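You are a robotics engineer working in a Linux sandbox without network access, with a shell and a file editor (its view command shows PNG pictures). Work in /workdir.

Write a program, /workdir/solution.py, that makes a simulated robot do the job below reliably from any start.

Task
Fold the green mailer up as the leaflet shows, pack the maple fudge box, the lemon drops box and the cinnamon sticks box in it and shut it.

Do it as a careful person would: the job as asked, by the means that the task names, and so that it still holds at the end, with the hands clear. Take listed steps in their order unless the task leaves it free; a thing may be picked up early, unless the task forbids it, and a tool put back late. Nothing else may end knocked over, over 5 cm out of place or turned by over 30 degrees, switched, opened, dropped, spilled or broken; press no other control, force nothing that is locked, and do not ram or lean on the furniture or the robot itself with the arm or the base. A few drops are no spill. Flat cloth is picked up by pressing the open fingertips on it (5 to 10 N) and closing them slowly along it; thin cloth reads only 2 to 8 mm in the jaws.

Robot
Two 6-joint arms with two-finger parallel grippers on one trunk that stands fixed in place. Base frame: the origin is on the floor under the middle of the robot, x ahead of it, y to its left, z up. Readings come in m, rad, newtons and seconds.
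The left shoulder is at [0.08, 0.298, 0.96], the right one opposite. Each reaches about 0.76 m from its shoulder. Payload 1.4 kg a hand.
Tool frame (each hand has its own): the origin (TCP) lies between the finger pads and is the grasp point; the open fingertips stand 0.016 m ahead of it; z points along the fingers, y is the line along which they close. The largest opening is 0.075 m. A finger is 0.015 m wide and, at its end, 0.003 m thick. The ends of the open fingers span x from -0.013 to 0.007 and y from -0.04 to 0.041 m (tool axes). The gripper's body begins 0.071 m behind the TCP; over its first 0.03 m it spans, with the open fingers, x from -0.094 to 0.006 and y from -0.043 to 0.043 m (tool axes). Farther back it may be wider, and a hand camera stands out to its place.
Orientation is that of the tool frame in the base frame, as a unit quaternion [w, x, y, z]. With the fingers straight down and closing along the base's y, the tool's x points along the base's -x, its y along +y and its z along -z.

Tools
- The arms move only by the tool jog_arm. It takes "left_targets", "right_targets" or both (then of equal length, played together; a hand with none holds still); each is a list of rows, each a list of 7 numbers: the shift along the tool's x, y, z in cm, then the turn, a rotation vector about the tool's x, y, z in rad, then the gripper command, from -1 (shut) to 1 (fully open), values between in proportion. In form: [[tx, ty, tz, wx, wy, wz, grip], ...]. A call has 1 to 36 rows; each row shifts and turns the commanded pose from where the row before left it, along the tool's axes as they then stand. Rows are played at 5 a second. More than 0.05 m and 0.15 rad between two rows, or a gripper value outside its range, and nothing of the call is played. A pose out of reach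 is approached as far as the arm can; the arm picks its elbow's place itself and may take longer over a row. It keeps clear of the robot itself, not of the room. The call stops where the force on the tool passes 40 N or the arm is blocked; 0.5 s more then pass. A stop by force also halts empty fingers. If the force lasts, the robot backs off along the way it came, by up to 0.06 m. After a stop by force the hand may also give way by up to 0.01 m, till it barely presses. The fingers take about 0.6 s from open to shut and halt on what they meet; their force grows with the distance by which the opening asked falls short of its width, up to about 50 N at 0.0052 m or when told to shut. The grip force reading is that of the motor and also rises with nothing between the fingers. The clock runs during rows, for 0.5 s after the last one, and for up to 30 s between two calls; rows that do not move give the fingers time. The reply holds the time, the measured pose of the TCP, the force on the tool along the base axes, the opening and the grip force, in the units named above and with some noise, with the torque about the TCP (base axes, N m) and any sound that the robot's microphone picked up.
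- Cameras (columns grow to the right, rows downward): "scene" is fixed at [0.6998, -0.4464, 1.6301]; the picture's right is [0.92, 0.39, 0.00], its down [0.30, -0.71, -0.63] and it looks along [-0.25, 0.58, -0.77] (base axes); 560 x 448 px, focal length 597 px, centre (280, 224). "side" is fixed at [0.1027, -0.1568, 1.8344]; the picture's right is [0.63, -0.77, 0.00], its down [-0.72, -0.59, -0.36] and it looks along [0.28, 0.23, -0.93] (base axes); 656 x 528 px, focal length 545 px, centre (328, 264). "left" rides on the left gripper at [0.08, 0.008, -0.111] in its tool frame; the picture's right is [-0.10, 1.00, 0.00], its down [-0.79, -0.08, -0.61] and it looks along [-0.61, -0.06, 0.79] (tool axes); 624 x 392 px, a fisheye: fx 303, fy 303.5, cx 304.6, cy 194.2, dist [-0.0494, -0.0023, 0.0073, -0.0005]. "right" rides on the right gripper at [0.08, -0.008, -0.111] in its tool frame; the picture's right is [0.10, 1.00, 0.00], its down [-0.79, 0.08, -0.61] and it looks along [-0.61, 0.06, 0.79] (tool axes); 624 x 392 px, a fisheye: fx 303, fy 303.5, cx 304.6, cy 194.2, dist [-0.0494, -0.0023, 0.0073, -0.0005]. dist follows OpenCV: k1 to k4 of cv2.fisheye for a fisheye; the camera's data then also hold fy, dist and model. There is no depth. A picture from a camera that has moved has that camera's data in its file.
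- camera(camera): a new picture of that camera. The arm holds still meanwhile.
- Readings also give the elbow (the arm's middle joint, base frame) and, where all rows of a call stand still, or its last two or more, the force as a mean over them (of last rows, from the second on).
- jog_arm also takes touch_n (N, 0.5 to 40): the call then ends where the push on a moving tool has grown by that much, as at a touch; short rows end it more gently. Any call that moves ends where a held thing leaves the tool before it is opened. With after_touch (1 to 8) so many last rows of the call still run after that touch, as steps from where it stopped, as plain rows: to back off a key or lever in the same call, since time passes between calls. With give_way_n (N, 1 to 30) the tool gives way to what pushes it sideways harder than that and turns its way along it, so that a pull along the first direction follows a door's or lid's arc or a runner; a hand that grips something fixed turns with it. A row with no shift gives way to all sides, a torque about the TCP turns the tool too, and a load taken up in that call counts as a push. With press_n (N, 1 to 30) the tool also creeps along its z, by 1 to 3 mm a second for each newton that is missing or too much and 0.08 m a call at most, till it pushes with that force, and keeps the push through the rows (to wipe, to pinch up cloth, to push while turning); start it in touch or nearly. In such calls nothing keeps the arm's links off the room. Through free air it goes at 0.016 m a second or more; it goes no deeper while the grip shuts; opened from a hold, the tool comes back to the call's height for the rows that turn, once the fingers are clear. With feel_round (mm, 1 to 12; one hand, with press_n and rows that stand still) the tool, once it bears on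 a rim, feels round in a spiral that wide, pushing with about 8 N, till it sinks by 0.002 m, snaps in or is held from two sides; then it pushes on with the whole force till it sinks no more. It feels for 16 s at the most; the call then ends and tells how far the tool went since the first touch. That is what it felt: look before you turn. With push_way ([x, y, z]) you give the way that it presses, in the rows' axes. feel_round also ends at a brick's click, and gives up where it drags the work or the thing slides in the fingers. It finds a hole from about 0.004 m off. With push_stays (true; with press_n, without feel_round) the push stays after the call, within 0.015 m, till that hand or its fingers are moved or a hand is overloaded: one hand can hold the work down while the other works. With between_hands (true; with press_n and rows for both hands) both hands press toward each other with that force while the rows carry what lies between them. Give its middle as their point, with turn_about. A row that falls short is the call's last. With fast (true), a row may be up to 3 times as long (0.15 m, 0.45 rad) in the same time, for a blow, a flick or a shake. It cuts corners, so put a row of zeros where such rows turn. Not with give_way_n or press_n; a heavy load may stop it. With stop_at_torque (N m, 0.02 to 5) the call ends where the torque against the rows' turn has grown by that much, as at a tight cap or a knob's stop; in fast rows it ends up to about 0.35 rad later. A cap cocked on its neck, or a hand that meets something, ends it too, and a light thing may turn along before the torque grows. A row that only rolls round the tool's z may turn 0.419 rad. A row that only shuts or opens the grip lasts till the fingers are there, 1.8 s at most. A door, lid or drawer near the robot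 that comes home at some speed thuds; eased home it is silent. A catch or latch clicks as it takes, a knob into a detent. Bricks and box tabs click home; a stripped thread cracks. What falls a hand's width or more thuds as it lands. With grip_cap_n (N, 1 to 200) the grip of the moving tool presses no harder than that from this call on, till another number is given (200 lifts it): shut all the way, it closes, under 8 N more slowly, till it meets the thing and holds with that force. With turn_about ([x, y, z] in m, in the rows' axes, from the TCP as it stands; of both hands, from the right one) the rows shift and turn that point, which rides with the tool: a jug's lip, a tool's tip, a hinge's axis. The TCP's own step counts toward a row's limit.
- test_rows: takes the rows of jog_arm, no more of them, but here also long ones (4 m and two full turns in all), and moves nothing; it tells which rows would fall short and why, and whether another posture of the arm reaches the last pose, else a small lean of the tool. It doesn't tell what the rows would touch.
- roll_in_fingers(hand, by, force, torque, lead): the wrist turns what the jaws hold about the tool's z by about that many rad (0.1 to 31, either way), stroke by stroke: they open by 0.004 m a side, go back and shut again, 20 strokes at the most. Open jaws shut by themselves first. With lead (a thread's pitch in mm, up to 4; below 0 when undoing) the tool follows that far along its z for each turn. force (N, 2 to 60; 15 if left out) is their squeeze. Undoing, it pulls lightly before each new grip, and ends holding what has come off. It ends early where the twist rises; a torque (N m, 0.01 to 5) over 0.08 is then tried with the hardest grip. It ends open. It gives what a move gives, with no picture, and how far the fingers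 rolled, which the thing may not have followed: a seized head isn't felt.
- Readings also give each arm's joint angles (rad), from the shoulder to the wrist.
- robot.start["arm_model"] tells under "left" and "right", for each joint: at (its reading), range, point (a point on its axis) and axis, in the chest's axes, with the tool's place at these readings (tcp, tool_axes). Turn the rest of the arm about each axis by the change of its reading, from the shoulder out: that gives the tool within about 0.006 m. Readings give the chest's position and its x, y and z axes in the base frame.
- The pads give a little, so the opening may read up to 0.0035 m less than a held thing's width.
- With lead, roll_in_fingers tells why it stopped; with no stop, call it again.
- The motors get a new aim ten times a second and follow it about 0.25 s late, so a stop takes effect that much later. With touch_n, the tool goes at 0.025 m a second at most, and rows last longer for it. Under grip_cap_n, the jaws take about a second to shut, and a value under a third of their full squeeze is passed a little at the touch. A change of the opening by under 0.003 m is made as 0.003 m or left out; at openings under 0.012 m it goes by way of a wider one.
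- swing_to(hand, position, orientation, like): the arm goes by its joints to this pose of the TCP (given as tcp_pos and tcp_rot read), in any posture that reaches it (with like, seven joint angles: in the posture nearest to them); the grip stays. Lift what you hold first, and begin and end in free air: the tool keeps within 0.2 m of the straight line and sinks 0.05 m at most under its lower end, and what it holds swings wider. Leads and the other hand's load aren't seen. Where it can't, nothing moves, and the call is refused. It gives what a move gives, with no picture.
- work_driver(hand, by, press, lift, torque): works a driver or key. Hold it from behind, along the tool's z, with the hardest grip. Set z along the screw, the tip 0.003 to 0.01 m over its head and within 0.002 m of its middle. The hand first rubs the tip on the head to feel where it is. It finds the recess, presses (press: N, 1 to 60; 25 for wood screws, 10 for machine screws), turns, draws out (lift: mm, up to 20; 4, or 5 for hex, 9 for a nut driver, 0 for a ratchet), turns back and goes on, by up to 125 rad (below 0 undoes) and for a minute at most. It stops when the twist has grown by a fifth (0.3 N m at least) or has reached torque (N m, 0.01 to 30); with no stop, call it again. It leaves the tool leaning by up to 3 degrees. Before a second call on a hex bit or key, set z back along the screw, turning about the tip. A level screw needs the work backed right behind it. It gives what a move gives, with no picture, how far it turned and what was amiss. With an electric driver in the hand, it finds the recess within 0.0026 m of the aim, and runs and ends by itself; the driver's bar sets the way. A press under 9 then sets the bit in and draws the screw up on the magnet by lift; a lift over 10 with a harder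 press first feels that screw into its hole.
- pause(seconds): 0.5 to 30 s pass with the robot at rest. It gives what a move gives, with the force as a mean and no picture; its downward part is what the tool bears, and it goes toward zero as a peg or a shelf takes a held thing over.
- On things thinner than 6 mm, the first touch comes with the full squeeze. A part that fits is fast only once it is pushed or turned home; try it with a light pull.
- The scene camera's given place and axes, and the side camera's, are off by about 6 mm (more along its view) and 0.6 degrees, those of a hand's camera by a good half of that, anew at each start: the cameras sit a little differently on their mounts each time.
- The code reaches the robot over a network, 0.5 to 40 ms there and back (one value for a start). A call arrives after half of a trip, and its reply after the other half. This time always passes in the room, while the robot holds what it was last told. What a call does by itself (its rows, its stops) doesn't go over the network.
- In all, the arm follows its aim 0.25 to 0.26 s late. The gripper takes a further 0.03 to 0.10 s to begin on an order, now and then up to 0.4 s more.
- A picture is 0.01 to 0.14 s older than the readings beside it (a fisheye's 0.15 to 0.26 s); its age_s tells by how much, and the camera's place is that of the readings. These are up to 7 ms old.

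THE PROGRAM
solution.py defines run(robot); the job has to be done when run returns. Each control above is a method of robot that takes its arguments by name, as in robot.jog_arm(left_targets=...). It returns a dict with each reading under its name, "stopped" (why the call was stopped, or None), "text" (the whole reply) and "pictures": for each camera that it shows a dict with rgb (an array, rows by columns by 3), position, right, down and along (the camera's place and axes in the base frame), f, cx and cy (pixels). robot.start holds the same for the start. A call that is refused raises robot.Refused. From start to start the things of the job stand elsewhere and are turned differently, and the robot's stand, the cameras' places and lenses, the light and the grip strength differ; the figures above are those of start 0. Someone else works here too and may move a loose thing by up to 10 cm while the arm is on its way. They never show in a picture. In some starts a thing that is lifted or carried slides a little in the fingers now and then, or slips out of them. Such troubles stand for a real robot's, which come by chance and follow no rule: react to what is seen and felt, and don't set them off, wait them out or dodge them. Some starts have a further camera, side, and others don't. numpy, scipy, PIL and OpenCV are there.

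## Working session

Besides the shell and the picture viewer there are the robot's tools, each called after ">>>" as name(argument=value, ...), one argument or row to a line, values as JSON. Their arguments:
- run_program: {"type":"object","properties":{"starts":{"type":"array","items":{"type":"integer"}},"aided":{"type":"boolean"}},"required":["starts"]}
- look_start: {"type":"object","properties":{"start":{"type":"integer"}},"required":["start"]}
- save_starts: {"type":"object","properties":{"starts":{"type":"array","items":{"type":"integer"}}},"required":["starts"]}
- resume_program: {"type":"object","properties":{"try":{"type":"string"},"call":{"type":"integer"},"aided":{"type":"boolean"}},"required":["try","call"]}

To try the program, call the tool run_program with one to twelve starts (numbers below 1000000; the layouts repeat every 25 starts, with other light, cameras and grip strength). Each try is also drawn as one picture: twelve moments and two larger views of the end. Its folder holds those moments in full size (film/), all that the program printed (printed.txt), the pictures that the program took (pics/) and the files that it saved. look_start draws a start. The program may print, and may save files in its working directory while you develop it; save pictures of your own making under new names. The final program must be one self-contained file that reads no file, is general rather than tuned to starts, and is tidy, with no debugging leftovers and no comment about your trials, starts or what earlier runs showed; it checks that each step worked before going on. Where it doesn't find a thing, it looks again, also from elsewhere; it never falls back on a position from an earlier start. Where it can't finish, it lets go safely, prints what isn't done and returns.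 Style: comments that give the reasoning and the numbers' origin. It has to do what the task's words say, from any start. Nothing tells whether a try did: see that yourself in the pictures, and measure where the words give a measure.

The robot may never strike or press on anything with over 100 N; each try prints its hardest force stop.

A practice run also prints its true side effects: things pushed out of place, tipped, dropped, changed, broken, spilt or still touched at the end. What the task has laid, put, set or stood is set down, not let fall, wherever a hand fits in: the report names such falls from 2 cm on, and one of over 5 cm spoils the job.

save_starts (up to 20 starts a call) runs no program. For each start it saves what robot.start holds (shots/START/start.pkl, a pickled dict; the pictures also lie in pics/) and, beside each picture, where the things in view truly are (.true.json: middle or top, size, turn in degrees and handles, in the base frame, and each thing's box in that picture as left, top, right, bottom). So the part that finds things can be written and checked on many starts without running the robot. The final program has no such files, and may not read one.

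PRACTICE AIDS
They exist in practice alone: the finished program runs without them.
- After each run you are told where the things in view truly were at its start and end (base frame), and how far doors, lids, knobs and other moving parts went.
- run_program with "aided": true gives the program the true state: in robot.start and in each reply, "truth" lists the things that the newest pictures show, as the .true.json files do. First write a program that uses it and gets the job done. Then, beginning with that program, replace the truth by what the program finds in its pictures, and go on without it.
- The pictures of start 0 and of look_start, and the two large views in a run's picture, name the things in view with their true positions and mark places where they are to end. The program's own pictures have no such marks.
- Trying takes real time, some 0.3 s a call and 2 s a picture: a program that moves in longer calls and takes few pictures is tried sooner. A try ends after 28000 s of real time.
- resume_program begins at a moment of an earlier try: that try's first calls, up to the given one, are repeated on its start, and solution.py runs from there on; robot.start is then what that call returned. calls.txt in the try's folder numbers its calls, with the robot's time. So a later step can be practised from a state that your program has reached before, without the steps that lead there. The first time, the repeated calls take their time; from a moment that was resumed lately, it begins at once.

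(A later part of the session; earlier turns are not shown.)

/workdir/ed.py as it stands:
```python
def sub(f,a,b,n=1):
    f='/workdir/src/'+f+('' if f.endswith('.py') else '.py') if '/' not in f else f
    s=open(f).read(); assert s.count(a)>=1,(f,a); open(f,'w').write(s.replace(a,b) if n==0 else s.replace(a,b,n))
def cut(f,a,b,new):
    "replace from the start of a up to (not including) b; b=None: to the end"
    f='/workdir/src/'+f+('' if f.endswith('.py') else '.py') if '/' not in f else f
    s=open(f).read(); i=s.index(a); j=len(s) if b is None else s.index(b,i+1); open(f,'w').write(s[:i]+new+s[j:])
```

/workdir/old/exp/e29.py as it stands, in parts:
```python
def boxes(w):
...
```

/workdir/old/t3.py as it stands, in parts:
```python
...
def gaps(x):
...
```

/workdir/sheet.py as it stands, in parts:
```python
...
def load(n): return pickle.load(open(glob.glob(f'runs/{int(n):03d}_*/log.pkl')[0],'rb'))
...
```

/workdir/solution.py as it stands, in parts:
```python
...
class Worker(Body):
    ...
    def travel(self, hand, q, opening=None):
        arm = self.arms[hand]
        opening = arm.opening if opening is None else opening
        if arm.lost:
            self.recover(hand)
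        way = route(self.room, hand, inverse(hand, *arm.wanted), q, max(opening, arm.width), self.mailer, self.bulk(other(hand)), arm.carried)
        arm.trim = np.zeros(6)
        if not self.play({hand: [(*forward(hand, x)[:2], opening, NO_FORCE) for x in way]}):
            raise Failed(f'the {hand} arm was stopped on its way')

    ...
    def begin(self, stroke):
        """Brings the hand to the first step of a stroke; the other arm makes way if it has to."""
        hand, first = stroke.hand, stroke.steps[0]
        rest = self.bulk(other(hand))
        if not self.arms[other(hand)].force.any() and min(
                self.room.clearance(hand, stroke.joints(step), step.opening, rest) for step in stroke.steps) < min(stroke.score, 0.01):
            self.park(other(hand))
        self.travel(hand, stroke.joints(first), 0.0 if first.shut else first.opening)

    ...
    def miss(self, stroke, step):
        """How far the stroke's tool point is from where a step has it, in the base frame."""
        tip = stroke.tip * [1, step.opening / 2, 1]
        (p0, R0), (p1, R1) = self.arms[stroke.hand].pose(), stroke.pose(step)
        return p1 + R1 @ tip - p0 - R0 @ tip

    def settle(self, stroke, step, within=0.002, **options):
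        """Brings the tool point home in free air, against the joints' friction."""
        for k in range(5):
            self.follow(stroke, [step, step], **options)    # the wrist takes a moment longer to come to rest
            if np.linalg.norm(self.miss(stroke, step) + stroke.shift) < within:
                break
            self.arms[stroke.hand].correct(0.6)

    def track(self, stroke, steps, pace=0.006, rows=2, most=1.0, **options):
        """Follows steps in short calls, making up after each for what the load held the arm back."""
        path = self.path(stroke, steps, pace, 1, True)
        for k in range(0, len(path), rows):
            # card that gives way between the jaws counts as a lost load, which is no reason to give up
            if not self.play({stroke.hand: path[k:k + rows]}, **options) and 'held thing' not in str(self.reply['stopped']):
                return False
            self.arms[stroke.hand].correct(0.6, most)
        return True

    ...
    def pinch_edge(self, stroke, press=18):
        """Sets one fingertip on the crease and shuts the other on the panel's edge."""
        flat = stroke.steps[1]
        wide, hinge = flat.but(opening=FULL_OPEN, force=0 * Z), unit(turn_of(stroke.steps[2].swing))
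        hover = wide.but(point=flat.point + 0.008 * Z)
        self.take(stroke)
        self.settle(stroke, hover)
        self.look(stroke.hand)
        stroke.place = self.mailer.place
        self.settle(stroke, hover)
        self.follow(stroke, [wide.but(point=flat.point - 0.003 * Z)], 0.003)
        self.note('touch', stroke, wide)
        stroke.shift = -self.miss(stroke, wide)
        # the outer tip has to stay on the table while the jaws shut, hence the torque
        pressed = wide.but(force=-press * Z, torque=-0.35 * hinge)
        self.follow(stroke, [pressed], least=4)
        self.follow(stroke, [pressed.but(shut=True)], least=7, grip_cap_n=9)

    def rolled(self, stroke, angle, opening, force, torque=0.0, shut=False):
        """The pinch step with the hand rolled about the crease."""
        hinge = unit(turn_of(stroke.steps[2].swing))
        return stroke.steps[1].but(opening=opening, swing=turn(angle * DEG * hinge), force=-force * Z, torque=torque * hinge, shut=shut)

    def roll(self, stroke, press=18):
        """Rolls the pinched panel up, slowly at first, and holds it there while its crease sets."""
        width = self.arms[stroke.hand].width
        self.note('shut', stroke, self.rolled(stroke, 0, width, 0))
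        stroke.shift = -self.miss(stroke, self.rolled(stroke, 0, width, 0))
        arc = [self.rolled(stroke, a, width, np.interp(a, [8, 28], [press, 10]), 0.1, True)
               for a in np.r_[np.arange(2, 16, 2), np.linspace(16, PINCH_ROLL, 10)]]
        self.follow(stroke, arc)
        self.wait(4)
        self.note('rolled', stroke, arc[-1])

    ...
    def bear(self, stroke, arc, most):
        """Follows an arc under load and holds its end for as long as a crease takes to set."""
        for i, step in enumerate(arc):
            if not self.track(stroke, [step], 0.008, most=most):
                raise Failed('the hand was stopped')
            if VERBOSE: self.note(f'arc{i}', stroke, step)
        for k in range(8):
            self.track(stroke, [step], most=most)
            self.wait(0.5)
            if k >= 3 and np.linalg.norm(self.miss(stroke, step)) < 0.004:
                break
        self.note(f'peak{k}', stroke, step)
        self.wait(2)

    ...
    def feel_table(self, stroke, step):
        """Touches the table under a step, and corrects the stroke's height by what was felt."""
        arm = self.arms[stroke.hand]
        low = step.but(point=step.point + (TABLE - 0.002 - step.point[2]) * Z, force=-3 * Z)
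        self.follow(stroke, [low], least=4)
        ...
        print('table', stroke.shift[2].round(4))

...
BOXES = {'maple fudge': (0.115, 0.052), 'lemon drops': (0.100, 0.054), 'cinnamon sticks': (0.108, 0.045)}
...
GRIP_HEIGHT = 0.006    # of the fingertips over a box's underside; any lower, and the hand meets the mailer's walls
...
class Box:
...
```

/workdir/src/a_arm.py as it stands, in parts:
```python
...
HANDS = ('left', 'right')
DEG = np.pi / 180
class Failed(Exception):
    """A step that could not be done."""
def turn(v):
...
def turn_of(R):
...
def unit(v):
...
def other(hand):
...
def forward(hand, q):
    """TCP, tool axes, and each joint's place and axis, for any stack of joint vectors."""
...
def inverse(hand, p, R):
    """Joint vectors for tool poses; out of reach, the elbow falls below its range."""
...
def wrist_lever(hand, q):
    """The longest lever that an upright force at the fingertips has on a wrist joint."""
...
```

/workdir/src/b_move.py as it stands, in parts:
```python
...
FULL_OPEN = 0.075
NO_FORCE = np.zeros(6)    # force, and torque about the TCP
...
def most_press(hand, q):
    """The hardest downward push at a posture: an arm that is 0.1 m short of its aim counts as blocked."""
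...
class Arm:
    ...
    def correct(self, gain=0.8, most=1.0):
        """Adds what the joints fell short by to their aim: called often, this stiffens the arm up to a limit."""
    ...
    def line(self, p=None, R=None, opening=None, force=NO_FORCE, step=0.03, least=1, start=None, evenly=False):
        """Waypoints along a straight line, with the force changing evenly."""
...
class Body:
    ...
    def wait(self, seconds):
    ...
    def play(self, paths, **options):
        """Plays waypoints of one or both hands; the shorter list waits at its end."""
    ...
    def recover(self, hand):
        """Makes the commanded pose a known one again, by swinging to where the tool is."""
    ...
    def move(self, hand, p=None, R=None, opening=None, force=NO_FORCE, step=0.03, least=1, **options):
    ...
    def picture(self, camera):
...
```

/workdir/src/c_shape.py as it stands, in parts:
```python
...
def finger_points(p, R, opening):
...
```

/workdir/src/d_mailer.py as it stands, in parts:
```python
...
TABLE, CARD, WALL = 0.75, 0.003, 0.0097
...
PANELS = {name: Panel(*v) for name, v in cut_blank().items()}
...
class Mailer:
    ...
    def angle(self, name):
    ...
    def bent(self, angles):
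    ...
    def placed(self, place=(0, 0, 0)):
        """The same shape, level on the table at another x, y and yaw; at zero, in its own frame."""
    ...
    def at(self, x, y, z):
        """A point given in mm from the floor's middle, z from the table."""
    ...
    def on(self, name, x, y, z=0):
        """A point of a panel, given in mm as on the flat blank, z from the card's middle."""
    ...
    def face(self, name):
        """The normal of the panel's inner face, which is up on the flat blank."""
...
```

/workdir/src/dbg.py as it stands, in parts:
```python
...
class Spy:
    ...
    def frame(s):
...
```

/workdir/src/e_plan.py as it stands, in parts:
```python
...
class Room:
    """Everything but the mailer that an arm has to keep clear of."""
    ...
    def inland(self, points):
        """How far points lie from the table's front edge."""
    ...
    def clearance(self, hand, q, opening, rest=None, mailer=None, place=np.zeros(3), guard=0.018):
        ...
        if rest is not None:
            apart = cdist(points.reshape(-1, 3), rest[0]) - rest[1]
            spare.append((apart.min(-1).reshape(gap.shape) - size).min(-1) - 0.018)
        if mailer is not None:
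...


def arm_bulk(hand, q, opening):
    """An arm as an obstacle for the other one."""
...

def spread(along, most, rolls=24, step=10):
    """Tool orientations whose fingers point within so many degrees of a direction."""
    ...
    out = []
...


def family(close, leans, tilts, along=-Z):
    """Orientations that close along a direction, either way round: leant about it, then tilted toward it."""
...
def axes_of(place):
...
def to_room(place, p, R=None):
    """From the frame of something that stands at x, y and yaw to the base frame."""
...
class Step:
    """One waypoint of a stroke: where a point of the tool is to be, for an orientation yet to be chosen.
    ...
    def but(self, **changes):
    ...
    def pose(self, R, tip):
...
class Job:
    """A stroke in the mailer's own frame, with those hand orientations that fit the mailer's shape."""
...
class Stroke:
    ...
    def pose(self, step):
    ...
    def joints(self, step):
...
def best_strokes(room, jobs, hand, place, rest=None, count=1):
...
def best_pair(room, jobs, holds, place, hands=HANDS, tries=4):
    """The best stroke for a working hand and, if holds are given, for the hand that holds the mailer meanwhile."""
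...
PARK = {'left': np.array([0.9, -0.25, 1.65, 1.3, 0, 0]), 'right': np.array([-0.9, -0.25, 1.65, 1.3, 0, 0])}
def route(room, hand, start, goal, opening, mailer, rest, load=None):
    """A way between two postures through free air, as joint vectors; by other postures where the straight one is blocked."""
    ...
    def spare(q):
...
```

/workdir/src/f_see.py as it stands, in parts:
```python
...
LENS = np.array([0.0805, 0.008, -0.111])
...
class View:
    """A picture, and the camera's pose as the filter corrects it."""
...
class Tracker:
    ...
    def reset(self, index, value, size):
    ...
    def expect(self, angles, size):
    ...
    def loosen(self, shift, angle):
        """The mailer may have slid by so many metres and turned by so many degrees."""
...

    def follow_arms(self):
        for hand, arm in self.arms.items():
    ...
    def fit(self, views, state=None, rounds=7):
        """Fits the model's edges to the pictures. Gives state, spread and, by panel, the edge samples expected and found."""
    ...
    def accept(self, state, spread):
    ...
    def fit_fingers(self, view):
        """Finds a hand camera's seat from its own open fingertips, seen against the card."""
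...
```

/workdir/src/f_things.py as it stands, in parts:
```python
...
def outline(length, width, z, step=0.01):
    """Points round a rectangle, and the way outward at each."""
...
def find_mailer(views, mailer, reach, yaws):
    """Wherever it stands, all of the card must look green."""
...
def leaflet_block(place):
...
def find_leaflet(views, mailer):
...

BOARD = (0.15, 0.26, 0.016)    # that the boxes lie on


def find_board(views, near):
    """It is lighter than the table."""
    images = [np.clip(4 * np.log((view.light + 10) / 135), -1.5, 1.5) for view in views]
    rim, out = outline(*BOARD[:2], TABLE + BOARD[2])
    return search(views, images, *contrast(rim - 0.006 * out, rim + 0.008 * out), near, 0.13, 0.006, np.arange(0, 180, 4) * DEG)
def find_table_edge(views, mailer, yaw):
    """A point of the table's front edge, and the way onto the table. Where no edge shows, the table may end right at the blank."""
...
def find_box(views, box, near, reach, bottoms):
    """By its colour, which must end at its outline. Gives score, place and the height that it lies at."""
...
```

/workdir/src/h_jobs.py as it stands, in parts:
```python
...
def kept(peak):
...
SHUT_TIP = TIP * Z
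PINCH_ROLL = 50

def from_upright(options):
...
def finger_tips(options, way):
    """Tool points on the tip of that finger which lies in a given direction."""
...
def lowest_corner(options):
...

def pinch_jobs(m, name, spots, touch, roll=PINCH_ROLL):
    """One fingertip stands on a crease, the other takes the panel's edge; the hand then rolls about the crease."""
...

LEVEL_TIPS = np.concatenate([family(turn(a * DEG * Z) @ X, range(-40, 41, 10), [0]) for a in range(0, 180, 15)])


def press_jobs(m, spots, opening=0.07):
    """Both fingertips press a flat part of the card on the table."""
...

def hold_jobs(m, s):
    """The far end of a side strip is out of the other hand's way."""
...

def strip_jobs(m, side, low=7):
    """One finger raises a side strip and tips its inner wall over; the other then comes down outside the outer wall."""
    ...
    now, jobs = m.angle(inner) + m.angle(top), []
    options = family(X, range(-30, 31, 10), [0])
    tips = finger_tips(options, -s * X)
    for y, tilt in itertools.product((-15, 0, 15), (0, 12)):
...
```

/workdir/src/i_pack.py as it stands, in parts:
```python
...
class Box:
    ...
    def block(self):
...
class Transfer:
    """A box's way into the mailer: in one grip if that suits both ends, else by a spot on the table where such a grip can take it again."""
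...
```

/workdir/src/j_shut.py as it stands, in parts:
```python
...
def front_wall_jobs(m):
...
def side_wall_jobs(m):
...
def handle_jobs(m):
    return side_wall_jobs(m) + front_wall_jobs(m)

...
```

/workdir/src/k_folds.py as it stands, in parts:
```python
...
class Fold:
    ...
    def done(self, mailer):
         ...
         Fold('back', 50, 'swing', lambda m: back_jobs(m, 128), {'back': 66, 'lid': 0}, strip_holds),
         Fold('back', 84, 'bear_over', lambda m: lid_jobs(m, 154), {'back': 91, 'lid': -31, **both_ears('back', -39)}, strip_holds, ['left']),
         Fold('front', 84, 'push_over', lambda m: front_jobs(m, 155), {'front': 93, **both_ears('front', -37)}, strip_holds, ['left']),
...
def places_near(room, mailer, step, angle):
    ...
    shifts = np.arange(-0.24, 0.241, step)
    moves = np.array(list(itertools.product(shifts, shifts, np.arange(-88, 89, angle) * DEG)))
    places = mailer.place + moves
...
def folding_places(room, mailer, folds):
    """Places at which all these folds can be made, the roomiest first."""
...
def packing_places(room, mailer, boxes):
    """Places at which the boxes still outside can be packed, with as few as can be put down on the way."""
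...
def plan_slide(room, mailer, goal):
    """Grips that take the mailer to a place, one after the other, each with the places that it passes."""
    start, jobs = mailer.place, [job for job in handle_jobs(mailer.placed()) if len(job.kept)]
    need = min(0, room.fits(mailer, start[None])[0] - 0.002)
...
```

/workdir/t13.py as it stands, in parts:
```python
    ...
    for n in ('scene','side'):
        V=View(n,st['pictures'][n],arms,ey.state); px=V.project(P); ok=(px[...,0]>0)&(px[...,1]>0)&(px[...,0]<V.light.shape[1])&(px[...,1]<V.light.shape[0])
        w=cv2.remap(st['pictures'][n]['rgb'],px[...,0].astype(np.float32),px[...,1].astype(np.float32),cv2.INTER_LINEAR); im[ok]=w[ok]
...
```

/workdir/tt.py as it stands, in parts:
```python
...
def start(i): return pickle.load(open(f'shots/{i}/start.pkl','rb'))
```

```bash
cd /workdir && cp -r src old/src_ctx11 && cat > src/g_act.py <<'E'


# ------------------------------------------------------------------ acting
class Worker(Body):
    """Moves the arms through the room and plays planned strokes."""

    def __init__(self, robot):
        super().__init__(robot)
        self.room, self.eyes = Room(), Tracker(self.arms)
        self.cameras = list(robot.start['pictures'])
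        self.holder = None    # the stroke by which a hand holds the mailer

    @property
    def mailer(self):
        return self.eyes.mailer

    def bulk(self, hand):
        return arm_bulk(hand, self.arms[hand].joints(), self.arms[hand].width)

    def free_hands(self):
        return [other(self.holder.hand)] if self.holder else HANDS

    def travel(self, hand, q, opening=None):
        arm = self.arms[hand]
        opening = arm.opening if opening is None else opening
        if arm.lost:
            self.recover(hand)
        way = route(self.room, hand, inverse(hand, *arm.wanted), q, max(opening, arm.width), self.mailer, self.bulk(other(hand)), arm.carried)
        arm.trim = np.zeros(6)
        if not self.play({hand: [(*forward(hand, x)[:2], opening, NO_FORCE) for x in way]}):
            raise Failed(f'the {hand} arm was stopped on its way')
        if np.linalg.norm(arm.pose()[0] - arm.wanted[0]) > 0.04:
            self.recover(hand)
            raise Failed(f'the {hand} arm has not arrived')

    def park(self, hand):
        if np.abs(self.arms[hand].q_read - PARK[hand]).max() > 0.2:
            self.travel(hand, PARK[hand])

    def begin(self, stroke):
        """Brings the hand to the first step of a stroke; the other arm makes way if it has to."""
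        hand, first = stroke.hand, stroke.steps[0]
        if not self.holder and apart(stroke.bulk(), self.bulk(other(hand))) < 0.06:
            self.park(other(hand))
        self.travel(hand, stroke.joints(first), 0.0 if first.shut else first.opening)

    def path(self, stroke, steps, pace, least=1, evenly=False):
        arm, path, axes = self.arms[stroke.hand], [], turn(stroke.place[2] * Z)
        for step in steps:
            p, R = stroke.pose(step)
            force = axes @ step.force
            wrench = np.r_[force, np.cross(to_room(stroke.place, step.point) - p, force) + axes @ step.torque]
            path += arm.line(p + stroke.shift, R, 0.0 if step.shut else step.opening, wrench, pace, least, path[-1] if path else None, evenly)
        return path

    def follow(self, stroke, steps, pace=0.008, least=1, **options):
        return self.play({stroke.hand: self.path(stroke, steps, pace, least)}, **options)

    def miss(self, stroke, step):
        """How far the stroke's tool point is from where a step has it, in the base frame."""
        tip = stroke.tip * [1, step.opening / 2, 1]
        (p0, R0), (p1, R1) = self.arms[stroke.hand].pose(), stroke.pose(step)
        return p1 + R1 @ tip - p0 - R0 @ tip

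    def settle(self, stroke, step, within=0.002):
        """Brings the tool point home in free air, against the joints' friction."""
        for _ in range(5):
            self.follow(stroke, [step, step])    # the wrist takes a moment longer to come to rest
            if np.linalg.norm(self.miss(stroke, step) + stroke.shift) < within:
                break
            self.arms[stroke.hand].correct(0.6)

    def track(self, stroke, steps, pace=0.006, rows=2, most=1.0, **options):
        """Follows steps in short calls, making up after each for what the load held the arm back."""
        path = self.path(stroke, steps, pace, 1, True)
        for k in range(0, len(path), rows):
            # card that gives way between the jaws counts as a lost load, which is no reason to give up
            if not self.play({stroke.hand: path[k:k + rows]}, **options) and 'held thing' not in str(self.reply['stopped']):
                return False
            self.arms[stroke.hand].correct(0.6, most)
        return True

    def advance(self, stroke, arc, most=1.0, lag=1.0, **options):
        """Follows a stroke's own steps under load. A hand that is stopped, or held back too far, backs out the way it came."""
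        for step in arc:
            went = self.track(stroke, [step], 0.008, most=most, **options)
            self.note('arc', stroke, step)
            if not went or np.linalg.norm(self.miss(stroke, step) + stroke.shift) > lag:
                passed = stroke.steps[:stroke.steps.index(step)]
                nearest = np.argmin([np.linalg.norm(self.miss(stroke, s)) for s in passed])
                self.arms[stroke.hand].trim = np.zeros(6)
                self.follow(stroke, [s.but(force=0 * Z) for s in passed[max(nearest, 1)::-1]], least=2)
                raise Failed('the hand was held up')

    def views(self, cameras):
        if set(cameras) & set(HANDS):
            self.wait(0.5)    # a hand camera's picture is up to 0.26 s old
        self.eyes.follow_arms()
        return [View(name, self.picture(name), self.arms, self.eyes.state) for name in cameras if name in self.cameras]

    def view_from(self, hands, target, distances, aim=0.3, slant=0.0):
        """Brings a hand's camera to look at a point, so many rad beyond its own fingertips, and gives that hand."""
        options = np.tile(spread(-Z, 50, 12, 12), (len(distances), 1, 1))
        sight = turn([0, aim, 0]) @ unit(-LENS * [1, 0, 1])
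        tips = LENS * [1, 0, 1] + np.repeat(distances, len(options) // len(distances))[:, None] * sight
        step, strokes = Step(target, FULL_OPEN, self.mailer), []
        for hand in hands:
            effort = 0.0005 * np.abs(inverse(hand, *step.pose(options, tips)) - self.arms[hand].q_read).sum(1)
            job = Job([step], options, tips, effort + slant * (1 + (options @ sight)[:, 2]))
            strokes += best_strokes(self.room, [job], hand, np.zeros(3), self.bulk(other(hand)) if self.holder else None)
        if not strokes:
            raise Failed('no hand has room to look')
        stroke = max(strokes, key=lambda s: s.score)
        self.begin(stroke)
        return stroke.hand

    def note(self, *a):    #D
        pass    #D
E
cat > src/l_watch.py <<'E'


# ------------------------------------------------------------------ looking
FIXED = ('scene', 'side')
# High postures from which the hands' cameras sweep the table: azimuth and wrist pitch of the left arm.
LOOK_ROUND = [((0.5, 1.3), (-0.4, 1.3)), ((1.1, 1.1), (0.05, 0.9))]


class Watcher(Worker):
    """Keeps track of where things are."""

    def __init__(self, robot):
        super().__init__(robot)
        self.boxes = [Box(name) for name in BOXES]

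    def look_round(self, postures):
        views = []
        for hand, s in zip(HANDS, (1, -1)):
            self.park(other(hand))
            for azimuth, pitch in postures:
                self.travel(hand, np.r_[s * azimuth, PARK[hand][1:3], pitch, 0, 0])
                views += self.views([hand])
            self.park(hand)
        return self.views(FIXED) + views

    def adopt(self, views, reach, yaws):
        """Searches each view for the mailer, and fits them one by one, the clearest first. Gives those that fit."""
        finds = [find_mailer([view], self.mailer, reach, yaws) for view in views]
        order, fitting = np.argsort([-score for score, _ in finds]), []
        for k, value, size in zip((0, 1, 5), finds[order[0]][1], (0.02, 0.02, 0.1)):
            self.eyes.reset(k, value, size)
        for k in order:
            state, spread, expected, found = self.eyes.fit([views[k]])
            if found.sum() > max(40, 0.7 * expected.sum()):
                self.eyes.accept(state, spread)
                fitting.append(views[k])
        for view in views:
            view.place(self.eyes.state)
        return fitting

    def survey(self):
        """Finds the blank, the leaflet, the boxes on their board and the table's edge."""
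        views = []
        self.eyes.reset(0, 0.4, 0.4)    # the middle of what the arms can reach
        for postures in LOOK_ROUND:
            views += self.look_round(postures)
            if len(self.adopt(views, 0.45, np.arange(-180, 180, 8) * DEG)) < 2:
                continue
            mailer = self.mailer
            seen, leaflet = find_leaflet(views, mailer)
            _, near, _ = max((find_box(views, box, mailer.place, 0.55, [ON_BOARD]) for box in self.boxes[1:]), key=lambda found: found[0])
            _, board = find_board(views, near)
            finds = [find_box(views, box, board, 0.16, [ON_BOARD, TABLE]) for box in self.boxes]
            print('survey', round(seen, 2), [round(f[0], 2) for f in finds])    #D
            if min(seen, *(score for score, _, _ in finds)) > 0.6:
                break
        else:
            raise Failed('the mailer, its leaflet or a box is not to be seen')
        half = np.array([*BOARD[:2], 0]) / 2 + [0.003, 0.003, 0]
        self.room.blocks.update(leaflet=leaflet_block(leaflet), board=(np.r_[board[:2], TABLE], axes_of(board), -half, half + BOARD[2] * Z))
        for box, (_, place, bottom) in zip(self.boxes, finds):
            self.put(box, place, bottom)
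        # the board lies square to the table, and the leaflet faces the front edge
        self.room.edge = find_table_edge(views, mailer, board[2] + np.pi * round((leaflet[2] - board[2]) / np.pi))
        self.room.cleared = mailer.place

    def put(self, box, place, bottom):
        box.place, box.bottom = place, bottom
        self.room.blocks[box.name] = box.block()

    def calibrate(self):
        """Close views of the flat blank tell each camera's seat on its hand, and how far the joints are from their readings."""
        for hand in HANDS:
            for x, y in ((0, 60), (0, 130), (0, 0)):
                self.view_from([hand], self.mailer.at(x, y, 0), [0.2, 0.23], -0.1, 0.015)
                view, = self.views([hand])
                seated = self.eyes.fit_fingers(view)
                print('fingers', hand, seated)    #D
                self.check([view])
                if seated:
                    break
            for x in (-110, 110):
                self.view_from([hand], self.mailer.at(x, -60, 0), [0.2, 0.25])
                self.look(hand)
            self.park(hand)

    def look(self, *cameras):
        self.check(self.views(cameras))

    def check(self, views):
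        state, spread, expected, found = self.eyes.fit(views)
        self.eyes.accept(state, spread)

    def take(self, stroke):
        """Goes to a stroke's start, has a last look from there and aims anew."""
        self.begin(stroke)
        self.look(stroke.hand)
        if np.abs((self.mailer.place - stroke.place) / [0.015, 0.015, 0.08]).max() > 1:
            raise Failed('the mailer has moved')
        stroke.place = self.mailer.place

    def inspect(self, hands, result):
        raise NotImplementedError

    def locate(self, box):
        raise NotImplementedError

    def aim_at(self, box, stroke):
        raise NotImplementedError
E
cat > src/m_hands.py <<'E'


# --------------------------------------------------------------- handiwork
class Hands(Watcher):
    """How each kind of stroke is played."""

    def grab(self, stroke, force=None):
        """Takes hold of the mailer: by a wall, or by pressing flat card on the table."""
        *before, down = stroke.steps
        self.take(stroke)
        if down.shut:
            self.settle(stroke, before[0].but(point=0.75 * before[0].point + 0.25 * down.point), 0.003)
            self.follow(stroke, before[1:], 0.015)
            self.settle(stroke, before[1])
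            self.follow(stroke, [down.but(force=0 * Z)], least=6, grip_cap_n=30)
            most = min(6, most_press(stroke.hand, stroke.joints(down)))
        else:
            self.follow(stroke, [down.but(force=0 * Z, point=down.point + 0.012 * Z)])
            self.settle(stroke, down.but(force=0 * Z, point=down.point + 0.012 * Z), 0.003)
            self.follow(stroke, [down.but(force=0 * Z, point=down.point - 0.002 * Z)])
            most = min(24, 2.6 / wrist_lever(stroke.hand, stroke.joints(down)))    # over 2.6 N m, the wrist counts as blocked
            self.eyes.flatten(down.point)
        self.holder = stroke
        for share in (1, 0.7):
            stroke.shift = -self.miss(stroke, down)
            if self.follow(stroke, [down.but(force=-share * (most if force is None else force) * Z)], least=4):
                break
        self.note('hold', stroke, down)

    def release(self):
        if self.holder:
            stroke, self.holder = self.holder, None
            *before, down = stroke.steps
            if down.shut:
                self.leave_wall(stroke, down)
            else:
                self.follow(stroke, [down.but(force=0 * Z), *before], least=2)
                self.eyes.unflatten()

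    def leave_wall(self, stroke, at):
        arm = self.arms[stroke.hand]
        arm.trim, stroke.shift = np.zeros(6), -self.miss(stroke, at)
        self.follow(stroke, [at.but(force=0 * Z, against=None)], least=2)
        p, R = arm.wanted
        self.move(stroke.hand, p, R, 0.032, least=4)
        self.move(stroke.hand, p + (TABLE + 0.125 - p[2]) * Z, step=0.02)

    def slide(self, stroke, places):
        """Moves the mailer over the table, by a wall or under two pressing fingertips."""
        down, path = stroke.steps[-1], []
        self.grab(stroke, 0 if down.shut else 10)
        step = down.but(force=0 * Z, point=down.point + 0.002 * Z) if down.shut else down.but(force=-10 * Z)
        for stroke.place in places:
            path += self.path(stroke, [step], 1)[-1:]
        self.play({stroke.hand: path + path[-1:]})
        for _ in range(4):    # friction holds the soft arm back
            if np.linalg.norm(self.miss(stroke, step)[:2]) < 0.006:
                break
            stroke.shift = stroke.shift + 0.8 * self.miss(stroke, step) * [1, 1, 0]
            self.follow(stroke, [step], least=2)
        self.note('slid', stroke, step)
        stroke.shift = -self.miss(stroke, down)
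        self.eyes.moved_to(stroke.place + stroke.shift * [1, 1, 0])
        self.release()

    def pinch_edge(self, stroke):
        """Sets one fingertip on the crease and shuts the other on the panel's edge."""
        wide = self.rolled(stroke, 0, FULL_OPEN, 0)
        hover = wide.but(point=wide.point + 0.008 * Z)
        self.take(stroke)
        self.settle(stroke, hover)
        self.look(stroke.hand)
        stroke.place = self.mailer.place
        self.settle(stroke, hover)
        self.follow(stroke, [wide.but(point=wide.point - 0.003 * Z)], 0.003)
        self.note('touch', stroke, wide)
        stroke.shift = -self.miss(stroke, wide)
        # the outer tip has to stay on the table while the jaws shut, hence the torque
        pressed = self.rolled(stroke, 0, FULL_OPEN, 18, -0.35)
        self.follow(stroke, [pressed], least=4)
        self.follow(stroke, [pressed.but(shut=True)], least=7, grip_cap_n=9)

    def rolled(self, stroke, angle, opening, force, torque=0.0, shut=False):
        """The pinch step with the hand rolled about the crease."""
        hinge = unit(turn_of(stroke.steps[2].swing))
        return stroke.steps[1].but(opening=opening, swing=turn(angle * DEG * hinge), force=-force * Z, torque=torque * hinge, shut=shut)

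    def roll(self, stroke, press=18):
        """Rolls the pinched panel up, slowly at first, and holds it there while its crease sets."""
        width = self.arms[stroke.hand].width
        self.note('shut', stroke, self.rolled(stroke, 0, width, 0))
        stroke.shift = -self.miss(stroke, self.rolled(stroke, 0, width, 0))
        arc = [self.rolled(stroke, a, width, np.interp(a, [8, 28], [press, 10]), 0.1, True)
               for a in np.r_[np.arange(2, 16, 2), np.linspace(16, PINCH_ROLL, 10)]]
        self.follow(stroke, arc)
        self.wait(4)
        self.note('rolled', stroke, arc[-1])

    def pinch(self, stroke):
        self.pinch_edge(stroke)
        self.roll(stroke)
        self.follow(stroke, [self.rolled(stroke, PINCH_ROLL, FULL_OPEN, 0)], least=3, grip_cap_n=200)
        self.follow(stroke, stroke.steps[-1:])

    def raise_front(self, stroke):
        """Pinches and rolls until the wall stands so steep that the shutting jaws slide it up and take it by its faces; then folds it over."""
        arm, (*_, over, away) = self.arms[stroke.hand], stroke.steps
        self.pinch_edge(stroke)
        for k in range(4):
            self.roll(stroke, 12 if k else 18)
            width = arm.width
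            slope = np.arccos(min(1, width / 0.069)) / DEG    # of the panel in the jaws
            back, wide = kept(slope + PINCH_ROLL) - slope, min(FULL_OPEN, width + 0.008)
            self.follow(stroke, [self.rolled(stroke, a, width, 10, shut=True) for a in np.linspace(PINCH_ROLL, back, 6)])
            self.follow(stroke, [self.rolled(stroke, back, wide, 10), self.rolled(stroke, 0, wide, 10, 0.1)], least=3)
            goal = arm.width
            while 0 < goal and arm.width < goal + 0.004:
                goal = max(0.0, arm.width - 0.012)
                self.follow(stroke, [self.rolled(stroke, 0, o, 12, 0.1) for o in (arm.width / 2 + goal / 2, goal, goal)])
            if arm.width < 0.008:
                upright, *arc = (self.rolled(stroke, a, CARD, 8, shut=True).but(point=over.point) for a in np.linspace(0, OVER_ROLL, 5))
                self.note('faces', stroke, upright)
                stroke.shift = -self.miss(stroke, upright)
                self.follow(stroke, arc, least=2)
                self.wait(4)
                self.note('over', stroke, over)
                self.follow(stroke, [*arc[-2::-1], upright])
                break
        self.follow(stroke, [away.but(back=0, opening=max(away.opening, min(FULL_OPEN, arm.width + 0.01)))], least=4, grip_cap_n=200)
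        self.follow(stroke, [away.but(opening=arm.opening)], 0.02)

    def bear(self, stroke, arc, most):
        """Follows an arc under load and holds its end for as long as a crease takes to set."""
        arm = self.arms[stroke.hand]
        free = arm.trim
        self.advance(stroke, arc, most)
        for k in range(8):
            self.track(stroke, arc[-1:], most=most)
            self.wait(0.5)
            if k >= 3 and np.linalg.norm(self.miss(stroke, arc[-1])) < 0.004:
                break
        self.note(f'peak{k}', stroke, arc[-1])
        self.wait(2)
        arm.trim = free

    def push(self, stroke, most=1.5):
        _, start, *arc, ease, rest, end, away = stroke.steps
        self.take(stroke)
        self.settle(stroke, start, 0.003)
        self.bear(stroke, arc, most)
        self.follow(stroke, [ease, rest, end])
        self.follow(stroke, [away], 0.02)

    def swing(self, stroke, most=1.0):
        _, start, grip, *arc, ease, rest, opened, away = stroke.steps
        self.take(stroke)
        self.settle(stroke, start, 0.003)
        self.follow(stroke, [grip], least=5, grip_cap_n=200)
        self.note('grip', stroke, grip)
        self.bear(stroke, arc, most)
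        self.follow(stroke, [ease, rest])
        self.follow(stroke, [opened, away], least=4)

    def push_over(self, stroke):
        self.push(stroke, 2.5)    # near flat, a wall takes about 0.9 N m

    def swing_over(self, stroke):
        self.swing(stroke, 2.5)

    def nudge(self, stroke):
        _, start, *arc, end, away = stroke.steps
        self.take(stroke)
        self.settle(stroke, start, 0.003)
        self.advance(stroke, arc)
        self.note('nudged', stroke, arc[-1])
        self.follow(stroke, [end, away], 0.012)

    def feel_table(self, stroke, step):
        """Touches the table under a step, and corrects the stroke's height by what was felt."""
        arm = self.arms[stroke.hand]
        self.follow(stroke, [step.but(point=step.point + (TABLE - 0.002 - step.point[2]) * Z, force=-3 * Z)], least=4)
        stroke.shift = (finger_points(*arm.pose(), arm.width)[:, 2].min() - TABLE) * Z
        print('table', stroke.shift[2].round(4))    #D

    def roll_strip(self, stroke):
        """Rolls a side strip up over the ears and presses it home; its two tabs click."""
        _, start, *arc, _ = stroke.steps
        self.take(stroke)
        self.follow(stroke, [start])
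        if self.room.inland(to_room(stroke.place, start.point)) > 0.02:
            self.feel_table(stroke, start)
        self.settle(stroke, start)
        self.advance(stroke, arc, grip_cap_n=40)
        shut, clicks, arm = arc[-1].but(shut=True), self.clicks, self.arms[stroke.hand]
        for _ in range(3):
            self.follow(stroke, [shut], least=6, grip_cap_n=40)
            self.note('shut', stroke, shut)
            if arm.width < WALL - 0.004:
                break
            if arm.width < WALL + 0.002:
                self.follow(stroke, [shut], least=2, grip_cap_n=14)
                # sliding down in a light grip, the inner finger drags the tabs into their slots
                for depth in np.arange(0.006, 0.03, 0.003):
                    if not self.track(stroke, [shut.but(point=shut.point - depth * Z)], most=2) or self.clicks >= clicks + 2:
                        break
                self.note(f'down{depth*1000:.0f} clicks {self.clicks-clicks}', stroke, shut)
                if self.clicks >= clicks + 2:
                    break
            arm.trim = np.zeros(6)
            self.follow(stroke, [arc[-3].but(point=arc[-3].point - 0.008 * Z)], least=5)
            self.track(stroke, arc[-2:], 0.008, grip_cap_n=40)
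        self.leave_wall(stroke, shut)

    def shut(self, stroke):
        _, start, *arc, away = stroke.steps
        arm = self.arms[stroke.hand]
        self.take(stroke)
        self.settle(stroke, start, 0.003)
        free = arm.trim
        self.advance(stroke, arc, lag=0.02)
        self.wait(4)
        self.note('pressed', stroke, arc[-1])
        arm.trim = free
        self.follow(stroke, [away])

    def lift_box(self, stroke, box):
        above, low = stroke.steps
        arm = self.arms[stroke.hand]
        self.begin(stroke)
        self.aim_at(box, stroke)
        self.settle(stroke, low.but(point=low.point + 0.02 * Z))
        self.follow(stroke, [low.but(point=low.point - (GRIP_HEIGHT + 0.003) * Z, force=-2 * Z)], 0.004)
        self.note('touch', stroke, low)
        stroke.shift = (finger_points(*arm.pose(), arm.width)[:, 2].min() - box.bottom) * Z
        self.settle(stroke, low)
        self.follow(stroke, [low.but(shut=True)], least=6, grip_cap_n=20)
        self.note('shut', stroke, low)
        held = abs(arm.width - box.width) < 0.006
        self.follow(stroke, [low.but(shut=held)] * (1 if held else 3) + [above.but(shut=held)], 0.012)
        if abs(arm.width - box.width) > 0.006:
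            raise Failed(f'the {box.name} box is not in the jaws')
        arm.carried = box.points @ stroke.R + stroke.tip
        del self.room.blocks[box.name]

    def set_box(self, stroke, box):
        arm, free = self.arms[stroke.hand], stroke.steps
        *above, low = stroke.steps = [step.but(shut=True) for step in free]
        self.begin(stroke)
        self.settle(stroke, above[0])
        self.track(stroke, [*above[1:], low.but(point=low.point + 0.006 * Z)], 0.01, 3)
        self.follow(stroke, [low.but(point=low.point - 0.004 * Z, force=-2 * Z)], 0.004, 3)
        self.note('down', stroke, low)
        stroke.shift, arm.trim, arm.carried = -self.miss(stroke, low), np.zeros(6), None
        self.follow(stroke, [low], least=2)
        self.follow(stroke, [free[-1]], least=4)
        self.follow(stroke, free[-2::-1], 0.012)
        self.put(box, np.r_[to_room(stroke.place, low.point)[:2], stroke.place[2]], low.point[2])
E
cat > src/n_job.py <<'E'


# ------------------------------------------------------------------ the job
class Packer(Hands):
    def relocate(self, places):
        """Slides the mailer to the first of these places to which there is a way."""
        self.release()
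        for place in places:
            legs = plan_slide(self.room, self.mailer, place)
            if legs is not None:
                print('relocate', place[:2].round(3), round(place[2] / DEG), [s.hand for s, _ in legs])    #D
                for stroke, way in legs:
                    self.slide(stroke, way)
                    self.inspect([stroke.hand], {})
                return True
        return False

    def make_room_for(self, folds):
        """One place for all these folds if there is any, else one for the first few."""
        if not any(self.relocate(folding_places(self.room, self.mailer, folds[:n])) for n in sorted({len(folds), (len(folds) + 1) // 2, 1})[::-1]):
            raise Failed(f'no place at which the {folds[0].name} can be folded')

    def ready(self, fold):
        """Gives a stroke for a fold, if there is one here; the other hand then holds the mailer, if that is needed."""
        place, shape = self.mailer.place, self.mailer.placed()
        if self.holder and fold.holds and other(self.holder.hand) in fold.hands:
            rest = self.bulk(self.holder.hand)
            for stroke in best_strokes(self.room, fold.jobs(shape), other(self.holder.hand), place, rest, 3):
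                if apart(stroke.bulk(), rest) > 0.012:
                    return stroke
        self.release()
        shape = self.mailer.placed()
        _, stroke, hold = best_pair(self.room, fold.jobs(shape), fold.holds and fold.holds(shape), place, fold.hands)
        if hold:
            self.park(stroke.hand)
            self.grab(hold)
        return stroke

    def make(self, fold, later):
        for _ in range(4):
            if fold.done(self.mailer):
                return
            hands = self.free_hands()
            try:
                stroke = self.ready(fold)
                if not stroke:
                    self.make_room_for([fold, *later])
                    continue
                hands = [stroke.hand]
                print(f'--- {fold.name} {fold.act} {stroke.hand} {stroke.score * 1000:.0f}')    #D
                getattr(self, fold.act)(stroke)
            except Failed as trouble:
                print(f'While folding the {fold.name}: {trouble}.')
                hands = self.free_hands()
            self.inspect(hands, fold.result)
        if not fold.done(self.mailer):
            raise Failed(f'the {fold.name} does not stay folded')

    def fold_all(self, folds):
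        self.make_room_for(folds)
        for k, fold in enumerate(folds):
            self.make(fold, folds[k + 1:])
        self.release()

    def pack(self, box, level):
        for _ in range(6):
            try:
                plan = Transfer(self.mailer, box, level).plan(self.room, self.mailer)
                if not plan:
                    self.relocate(packing_places(self.room, self.mailer, self.boxes))
                    continue
                print(f'--- {box.name} {plan[0].hand} {plan[0].score * 1000:.0f}', plan[2])    #D
                self.lift_box(plan[0], box)
                self.set_box(plan[1], box)
            except Failed as trouble:
                print(f'While packing the {box.name} box: {trouble}.')
            self.locate(box)
            if box.packed:
                return
        raise Failed(f'the {box.name} box is not in the mailer')

    def pack_all(self):
        self.relocate(packing_places(self.room, self.mailer, self.boxes))
        for level, box in enumerate(self.boxes):
            self.pack(box, level)
E
python - <<'E'
from ed import *
# planning helpers
sub('e_plan','def spread(along','''def apart(a, b):
    """The gap between two sets of balls."""
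    return (cdist(a[0], b[0]) - a[1][:, None] - b[1]).min()


def spread(along''')
sub('e_plan',"apart = cdist(points.reshape(-1, 3), rest[0]) - rest[1]\n            spare.append((apart.min(-1)","gaps = cdist(points.reshape(-1, 3), rest[0]) - rest[1]\n            spare.append((gaps.min(-1)")
sub('h_jobs','PINCH_ROLL = 50','PINCH_ROLL, OVER_ROLL = 50, 46    # as far as the hand can roll before it meets the table, open and shut')
cut('h_jobs','def pinch_jobs','LEVEL_TIPS =','''def pinch_jobs(m, name, spots, touch):
    """One fingertip stands on a crease, the other takes the panel's edge; the hand then rolls about the crease."""
    way, hinge = PANELS[name].way, PANELS[name].axis
    options = turn(-hinge * 2.3 * DEG) @ family(way, (-8, 0, 8), [0])    # the outer tip is lower by the card's thickness
    tips = finger_tips(options, -way) + lowest_corner(options)
    jobs = []
    for x, y in spots:
        anchor = m.at(x, y, 3)
        steps = [Step(anchor, 0.068, m.bent({name: a}), touch, swing=turn(hinge * a * DEG), force=-Z) for a in (0, PINCH_ROLL / 2, PINCH_ROLL)]
        if name == 'front':    # it ends between the shut jaws, and is folded on from there
            steps += [Step(anchor - 0.002 * way, CARD, m.bent({name: 90 + OVER_ROLL}), touch, swing=turn(hinge * OVER_ROLL * DEG), force=-Z),
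                      Step(anchor - 0.006 * way, 0.04, m.bent({name: 80}), touch, back=0.085)]
        else:
            steps += [Step(anchor + 0.03 * Z - 0.02 * way, FULL_OPEN, m.bent({name: kept(PINCH_ROLL)}), swing=steps[-1].swing)]
        jobs.append(Job([Step(anchor + 0.025 * Z, FULL_OPEN, m), *steps], options, tips, 0.0003 * np.abs(options[:, :, 2] @ hinge) / DEG))
    return jobs


''')
cut('h_jobs','def press_jobs','def hold_jobs','''def press_jobs(m, spots):
    """Both fingertips press a flat part of the card on the table."""
    flat = [name for name in PANELS if m.face(name)[2] > 0.99 and m.on(name, *1000 * PANELS[name].middle)[2] < TABLE + 0.008]
    return [Job([Step(m.at(x, y, 50), 0.07, m), Step(m.at(x, y, 3), 0.07, m, (*flat, 'table'), force=-Z)],
                LEVEL_TIPS, SHUT_TIP + lowest_corner(LEVEL_TIPS), 0.00005 * from_upright(LEVEL_TIPS)) for x, y in spots]


''')
sub('h_jobs','def strip_jobs(m, side, low=7):','def strip_jobs(m, side):')
sub('h_jobs',"    options = family(X, range(-30, 31, 10), [0])\n    tips = finger_tips(options, -s * X)","    options, low = family(X, range(-30, 31, 10), [0]), np.clip(70 * np.sin(now * DEG) - 2, 5, 7)\n    tips = finger_tips(options, -s * X)")
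sub('j_shut','''    return side_wall_jobs(m) + front_wall_jobs(m)''','''    """The flat blank can only be dragged, and does not turn along; a raised wall is a handle."""
    if m.angle('front') < 50:
        return press_jobs(m, [(0, 0), (-130, 0), (130, 0)])
    return side_wall_jobs(m) + front_wall_jobs(m)''')
sub('k_folds',"'bear_over'","'swing_over'")
sub('k_folds',"np.arange(-88, 89, angle) * DEG)))","np.arange(-88, 89, angle) * DEG if mailer.angle('front') >= 50 else [0])))")
sub('k_folds',"    start, jobs = mailer.place,","    if np.all(goal == mailer.place):\n        return []\n    start, jobs = mailer.place,")
sub('f_things',"BOARD = (0.15, 0.26, 0.016)    # that the boxes lie on","BOARD = (0.15, 0.26, 0.016)    # that the boxes lie on\nON_BOARD = TABLE + BOARD[2]")
sub('f_things',"outline(*BOARD[:2], TABLE + BOARD[2])","outline(*BOARD[:2], ON_BOARD)")
sub('f_see','''    def follow_arms(self):''','''    def moved_to(self, place):
        for k, value, size in zip((0, 1, 5), place, (0.008, 0.008, 0.07)):
            self.reset(k, value, size)

    def tip(self, angle):
        """With its back wall only a little up, the free blank tips over until its heavier lid lies on the table."""
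        values = PANELS['back'].crease[1] * np.sin(angle), *(-angle * self.mailer.axes[:2, 0])
        self.loosen(0.01 * abs(np.hypot(*self.state[3:5]) - angle), 0)
        for k, value, size in zip((2, 3, 4), values, (0.0003 + 0.01 * angle, 0.001 + 0.1 * angle, 0.001 + 0.1 * angle)):
            self.reset(k, value, size)

    def flatten(self, point):
        """Fingertips press on the blank, and on the inner wall that may lie there."""
        name = 'inner ' + 'LR'[int(point[0] > 0)]
        self.pressed = {name: min(self.mailer.angle(name), 10)} if abs(point[0]) > 0.17 else {}    # what such a crease springs back to
        self.expect(dict.fromkeys(self.pressed, 0), 1)
        self.tip(0)

    def unflatten(self):
        self.expect(self.pressed, 4)

    def follow_arms(self):''')
E
cat t6.out
```

```text
0 (0.33,0.27,-36) | front 12 | A(0.34,0.25,-92)k0 r 4s l12l12l9r10l9l11l5l-1l11l10l11 | B(0.34,0.21,-84)k0 l 3s r6r5r12 | C(0.34,0.25,-62)k0 l 18s l5*l2l4 | D(0.30,0.25,-86)k0 r 22s r6l6r-1l10
1 (0.33,0.19,-35) | front 12 | A(0.35,0.17,-91)k0 l 4s l12l12l9r10l9l11l5l-1l12l10l11 | B(0.35,0.17,-83)k0 l 4s r6r5r12 | C(0.35,0.13,-17)k0 l 18s r4l-1l3 | D(0.31,0.19,-89)k0 l 15s r11l6r6l9
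2 (0.24,0.21,-25) | front -1000 | A FAIL | A(0.35,0.20,-86)k-1  3s l12l6l9?-1000l9l11?-1000l-1l12l10?-1000 | B(0.31,0.22,-78)k0 r 2s r4r4r7 | C(0.27,0.14,-78)k0 l 20s r4r6l5 | D(0.31,0.14,-86)k0 r 14s r9l6r4l9
3 (0.32,0.23,-44) | front 12 | A(0.34,0.21,-92)k0 r 4s l12l12l9r10l9l9l5l-1l12l10l11 | B(0.34,0.21,-84)k0 l 2s r6r5r12 | C(0.34,0.13,-18)k0 l 20s r4l4l4 | D(0.30,0.21,-90)k0 l 16s r2l-1r-1l10
4 (0.42,-0.14,-80) | front -1000 | A(0.34,0.10,-96)k0 r 5s l12l12l9r10l9l11l5l-1l12l10l12 | B(0.34,0.10,-88)k0 l 6s r6r5r10 | C(0.34,0.10,-88)k0  19s r4r6r6 | D(0.34,0.10,-88)k0  9s r11l6r6l8
5 (0.31,0.15,-65) | front 8 | A(0.33,0.13,-89)k0 l 4s l12l12l9r10l9l8l5l-1l12l10l10 | B(0.35,0.13,-89)k0 l 3s r6r5r11 | C(0.31,0.13,-45)k0 r 18s r4r5l4 | D(0.35,0.11,-69)k0 r 18s l11l9r6l9
6 (0.35,0.23,-42) | front 12 | A(0.35,0.21,-90)k1 l 6s l12l12l9r10l7l10l5l-1l10l10l10 | B(0.35,0.21,-82)k0 l 3s r6r5r12 | C(0.35,0.21,-60)k0 l 16s r5*l3*l1 | D(0.31,0.21,-92)k0 l 18s r11l6r6l9
7 (0.39,0.27,-49) | front 10 | A(0.34,0.27,-89)k0 l 4s l12l12l9r-1l2l10l5l-1l10l10l10 | B(0.34,0.21,-81)k0 l 2s r6r5r12 | C(0.34,0.25,-59)k0 l 13s l5*l0l3 | D(0.32,0.25,-83)k0 l 16s r11l6r6l9
```

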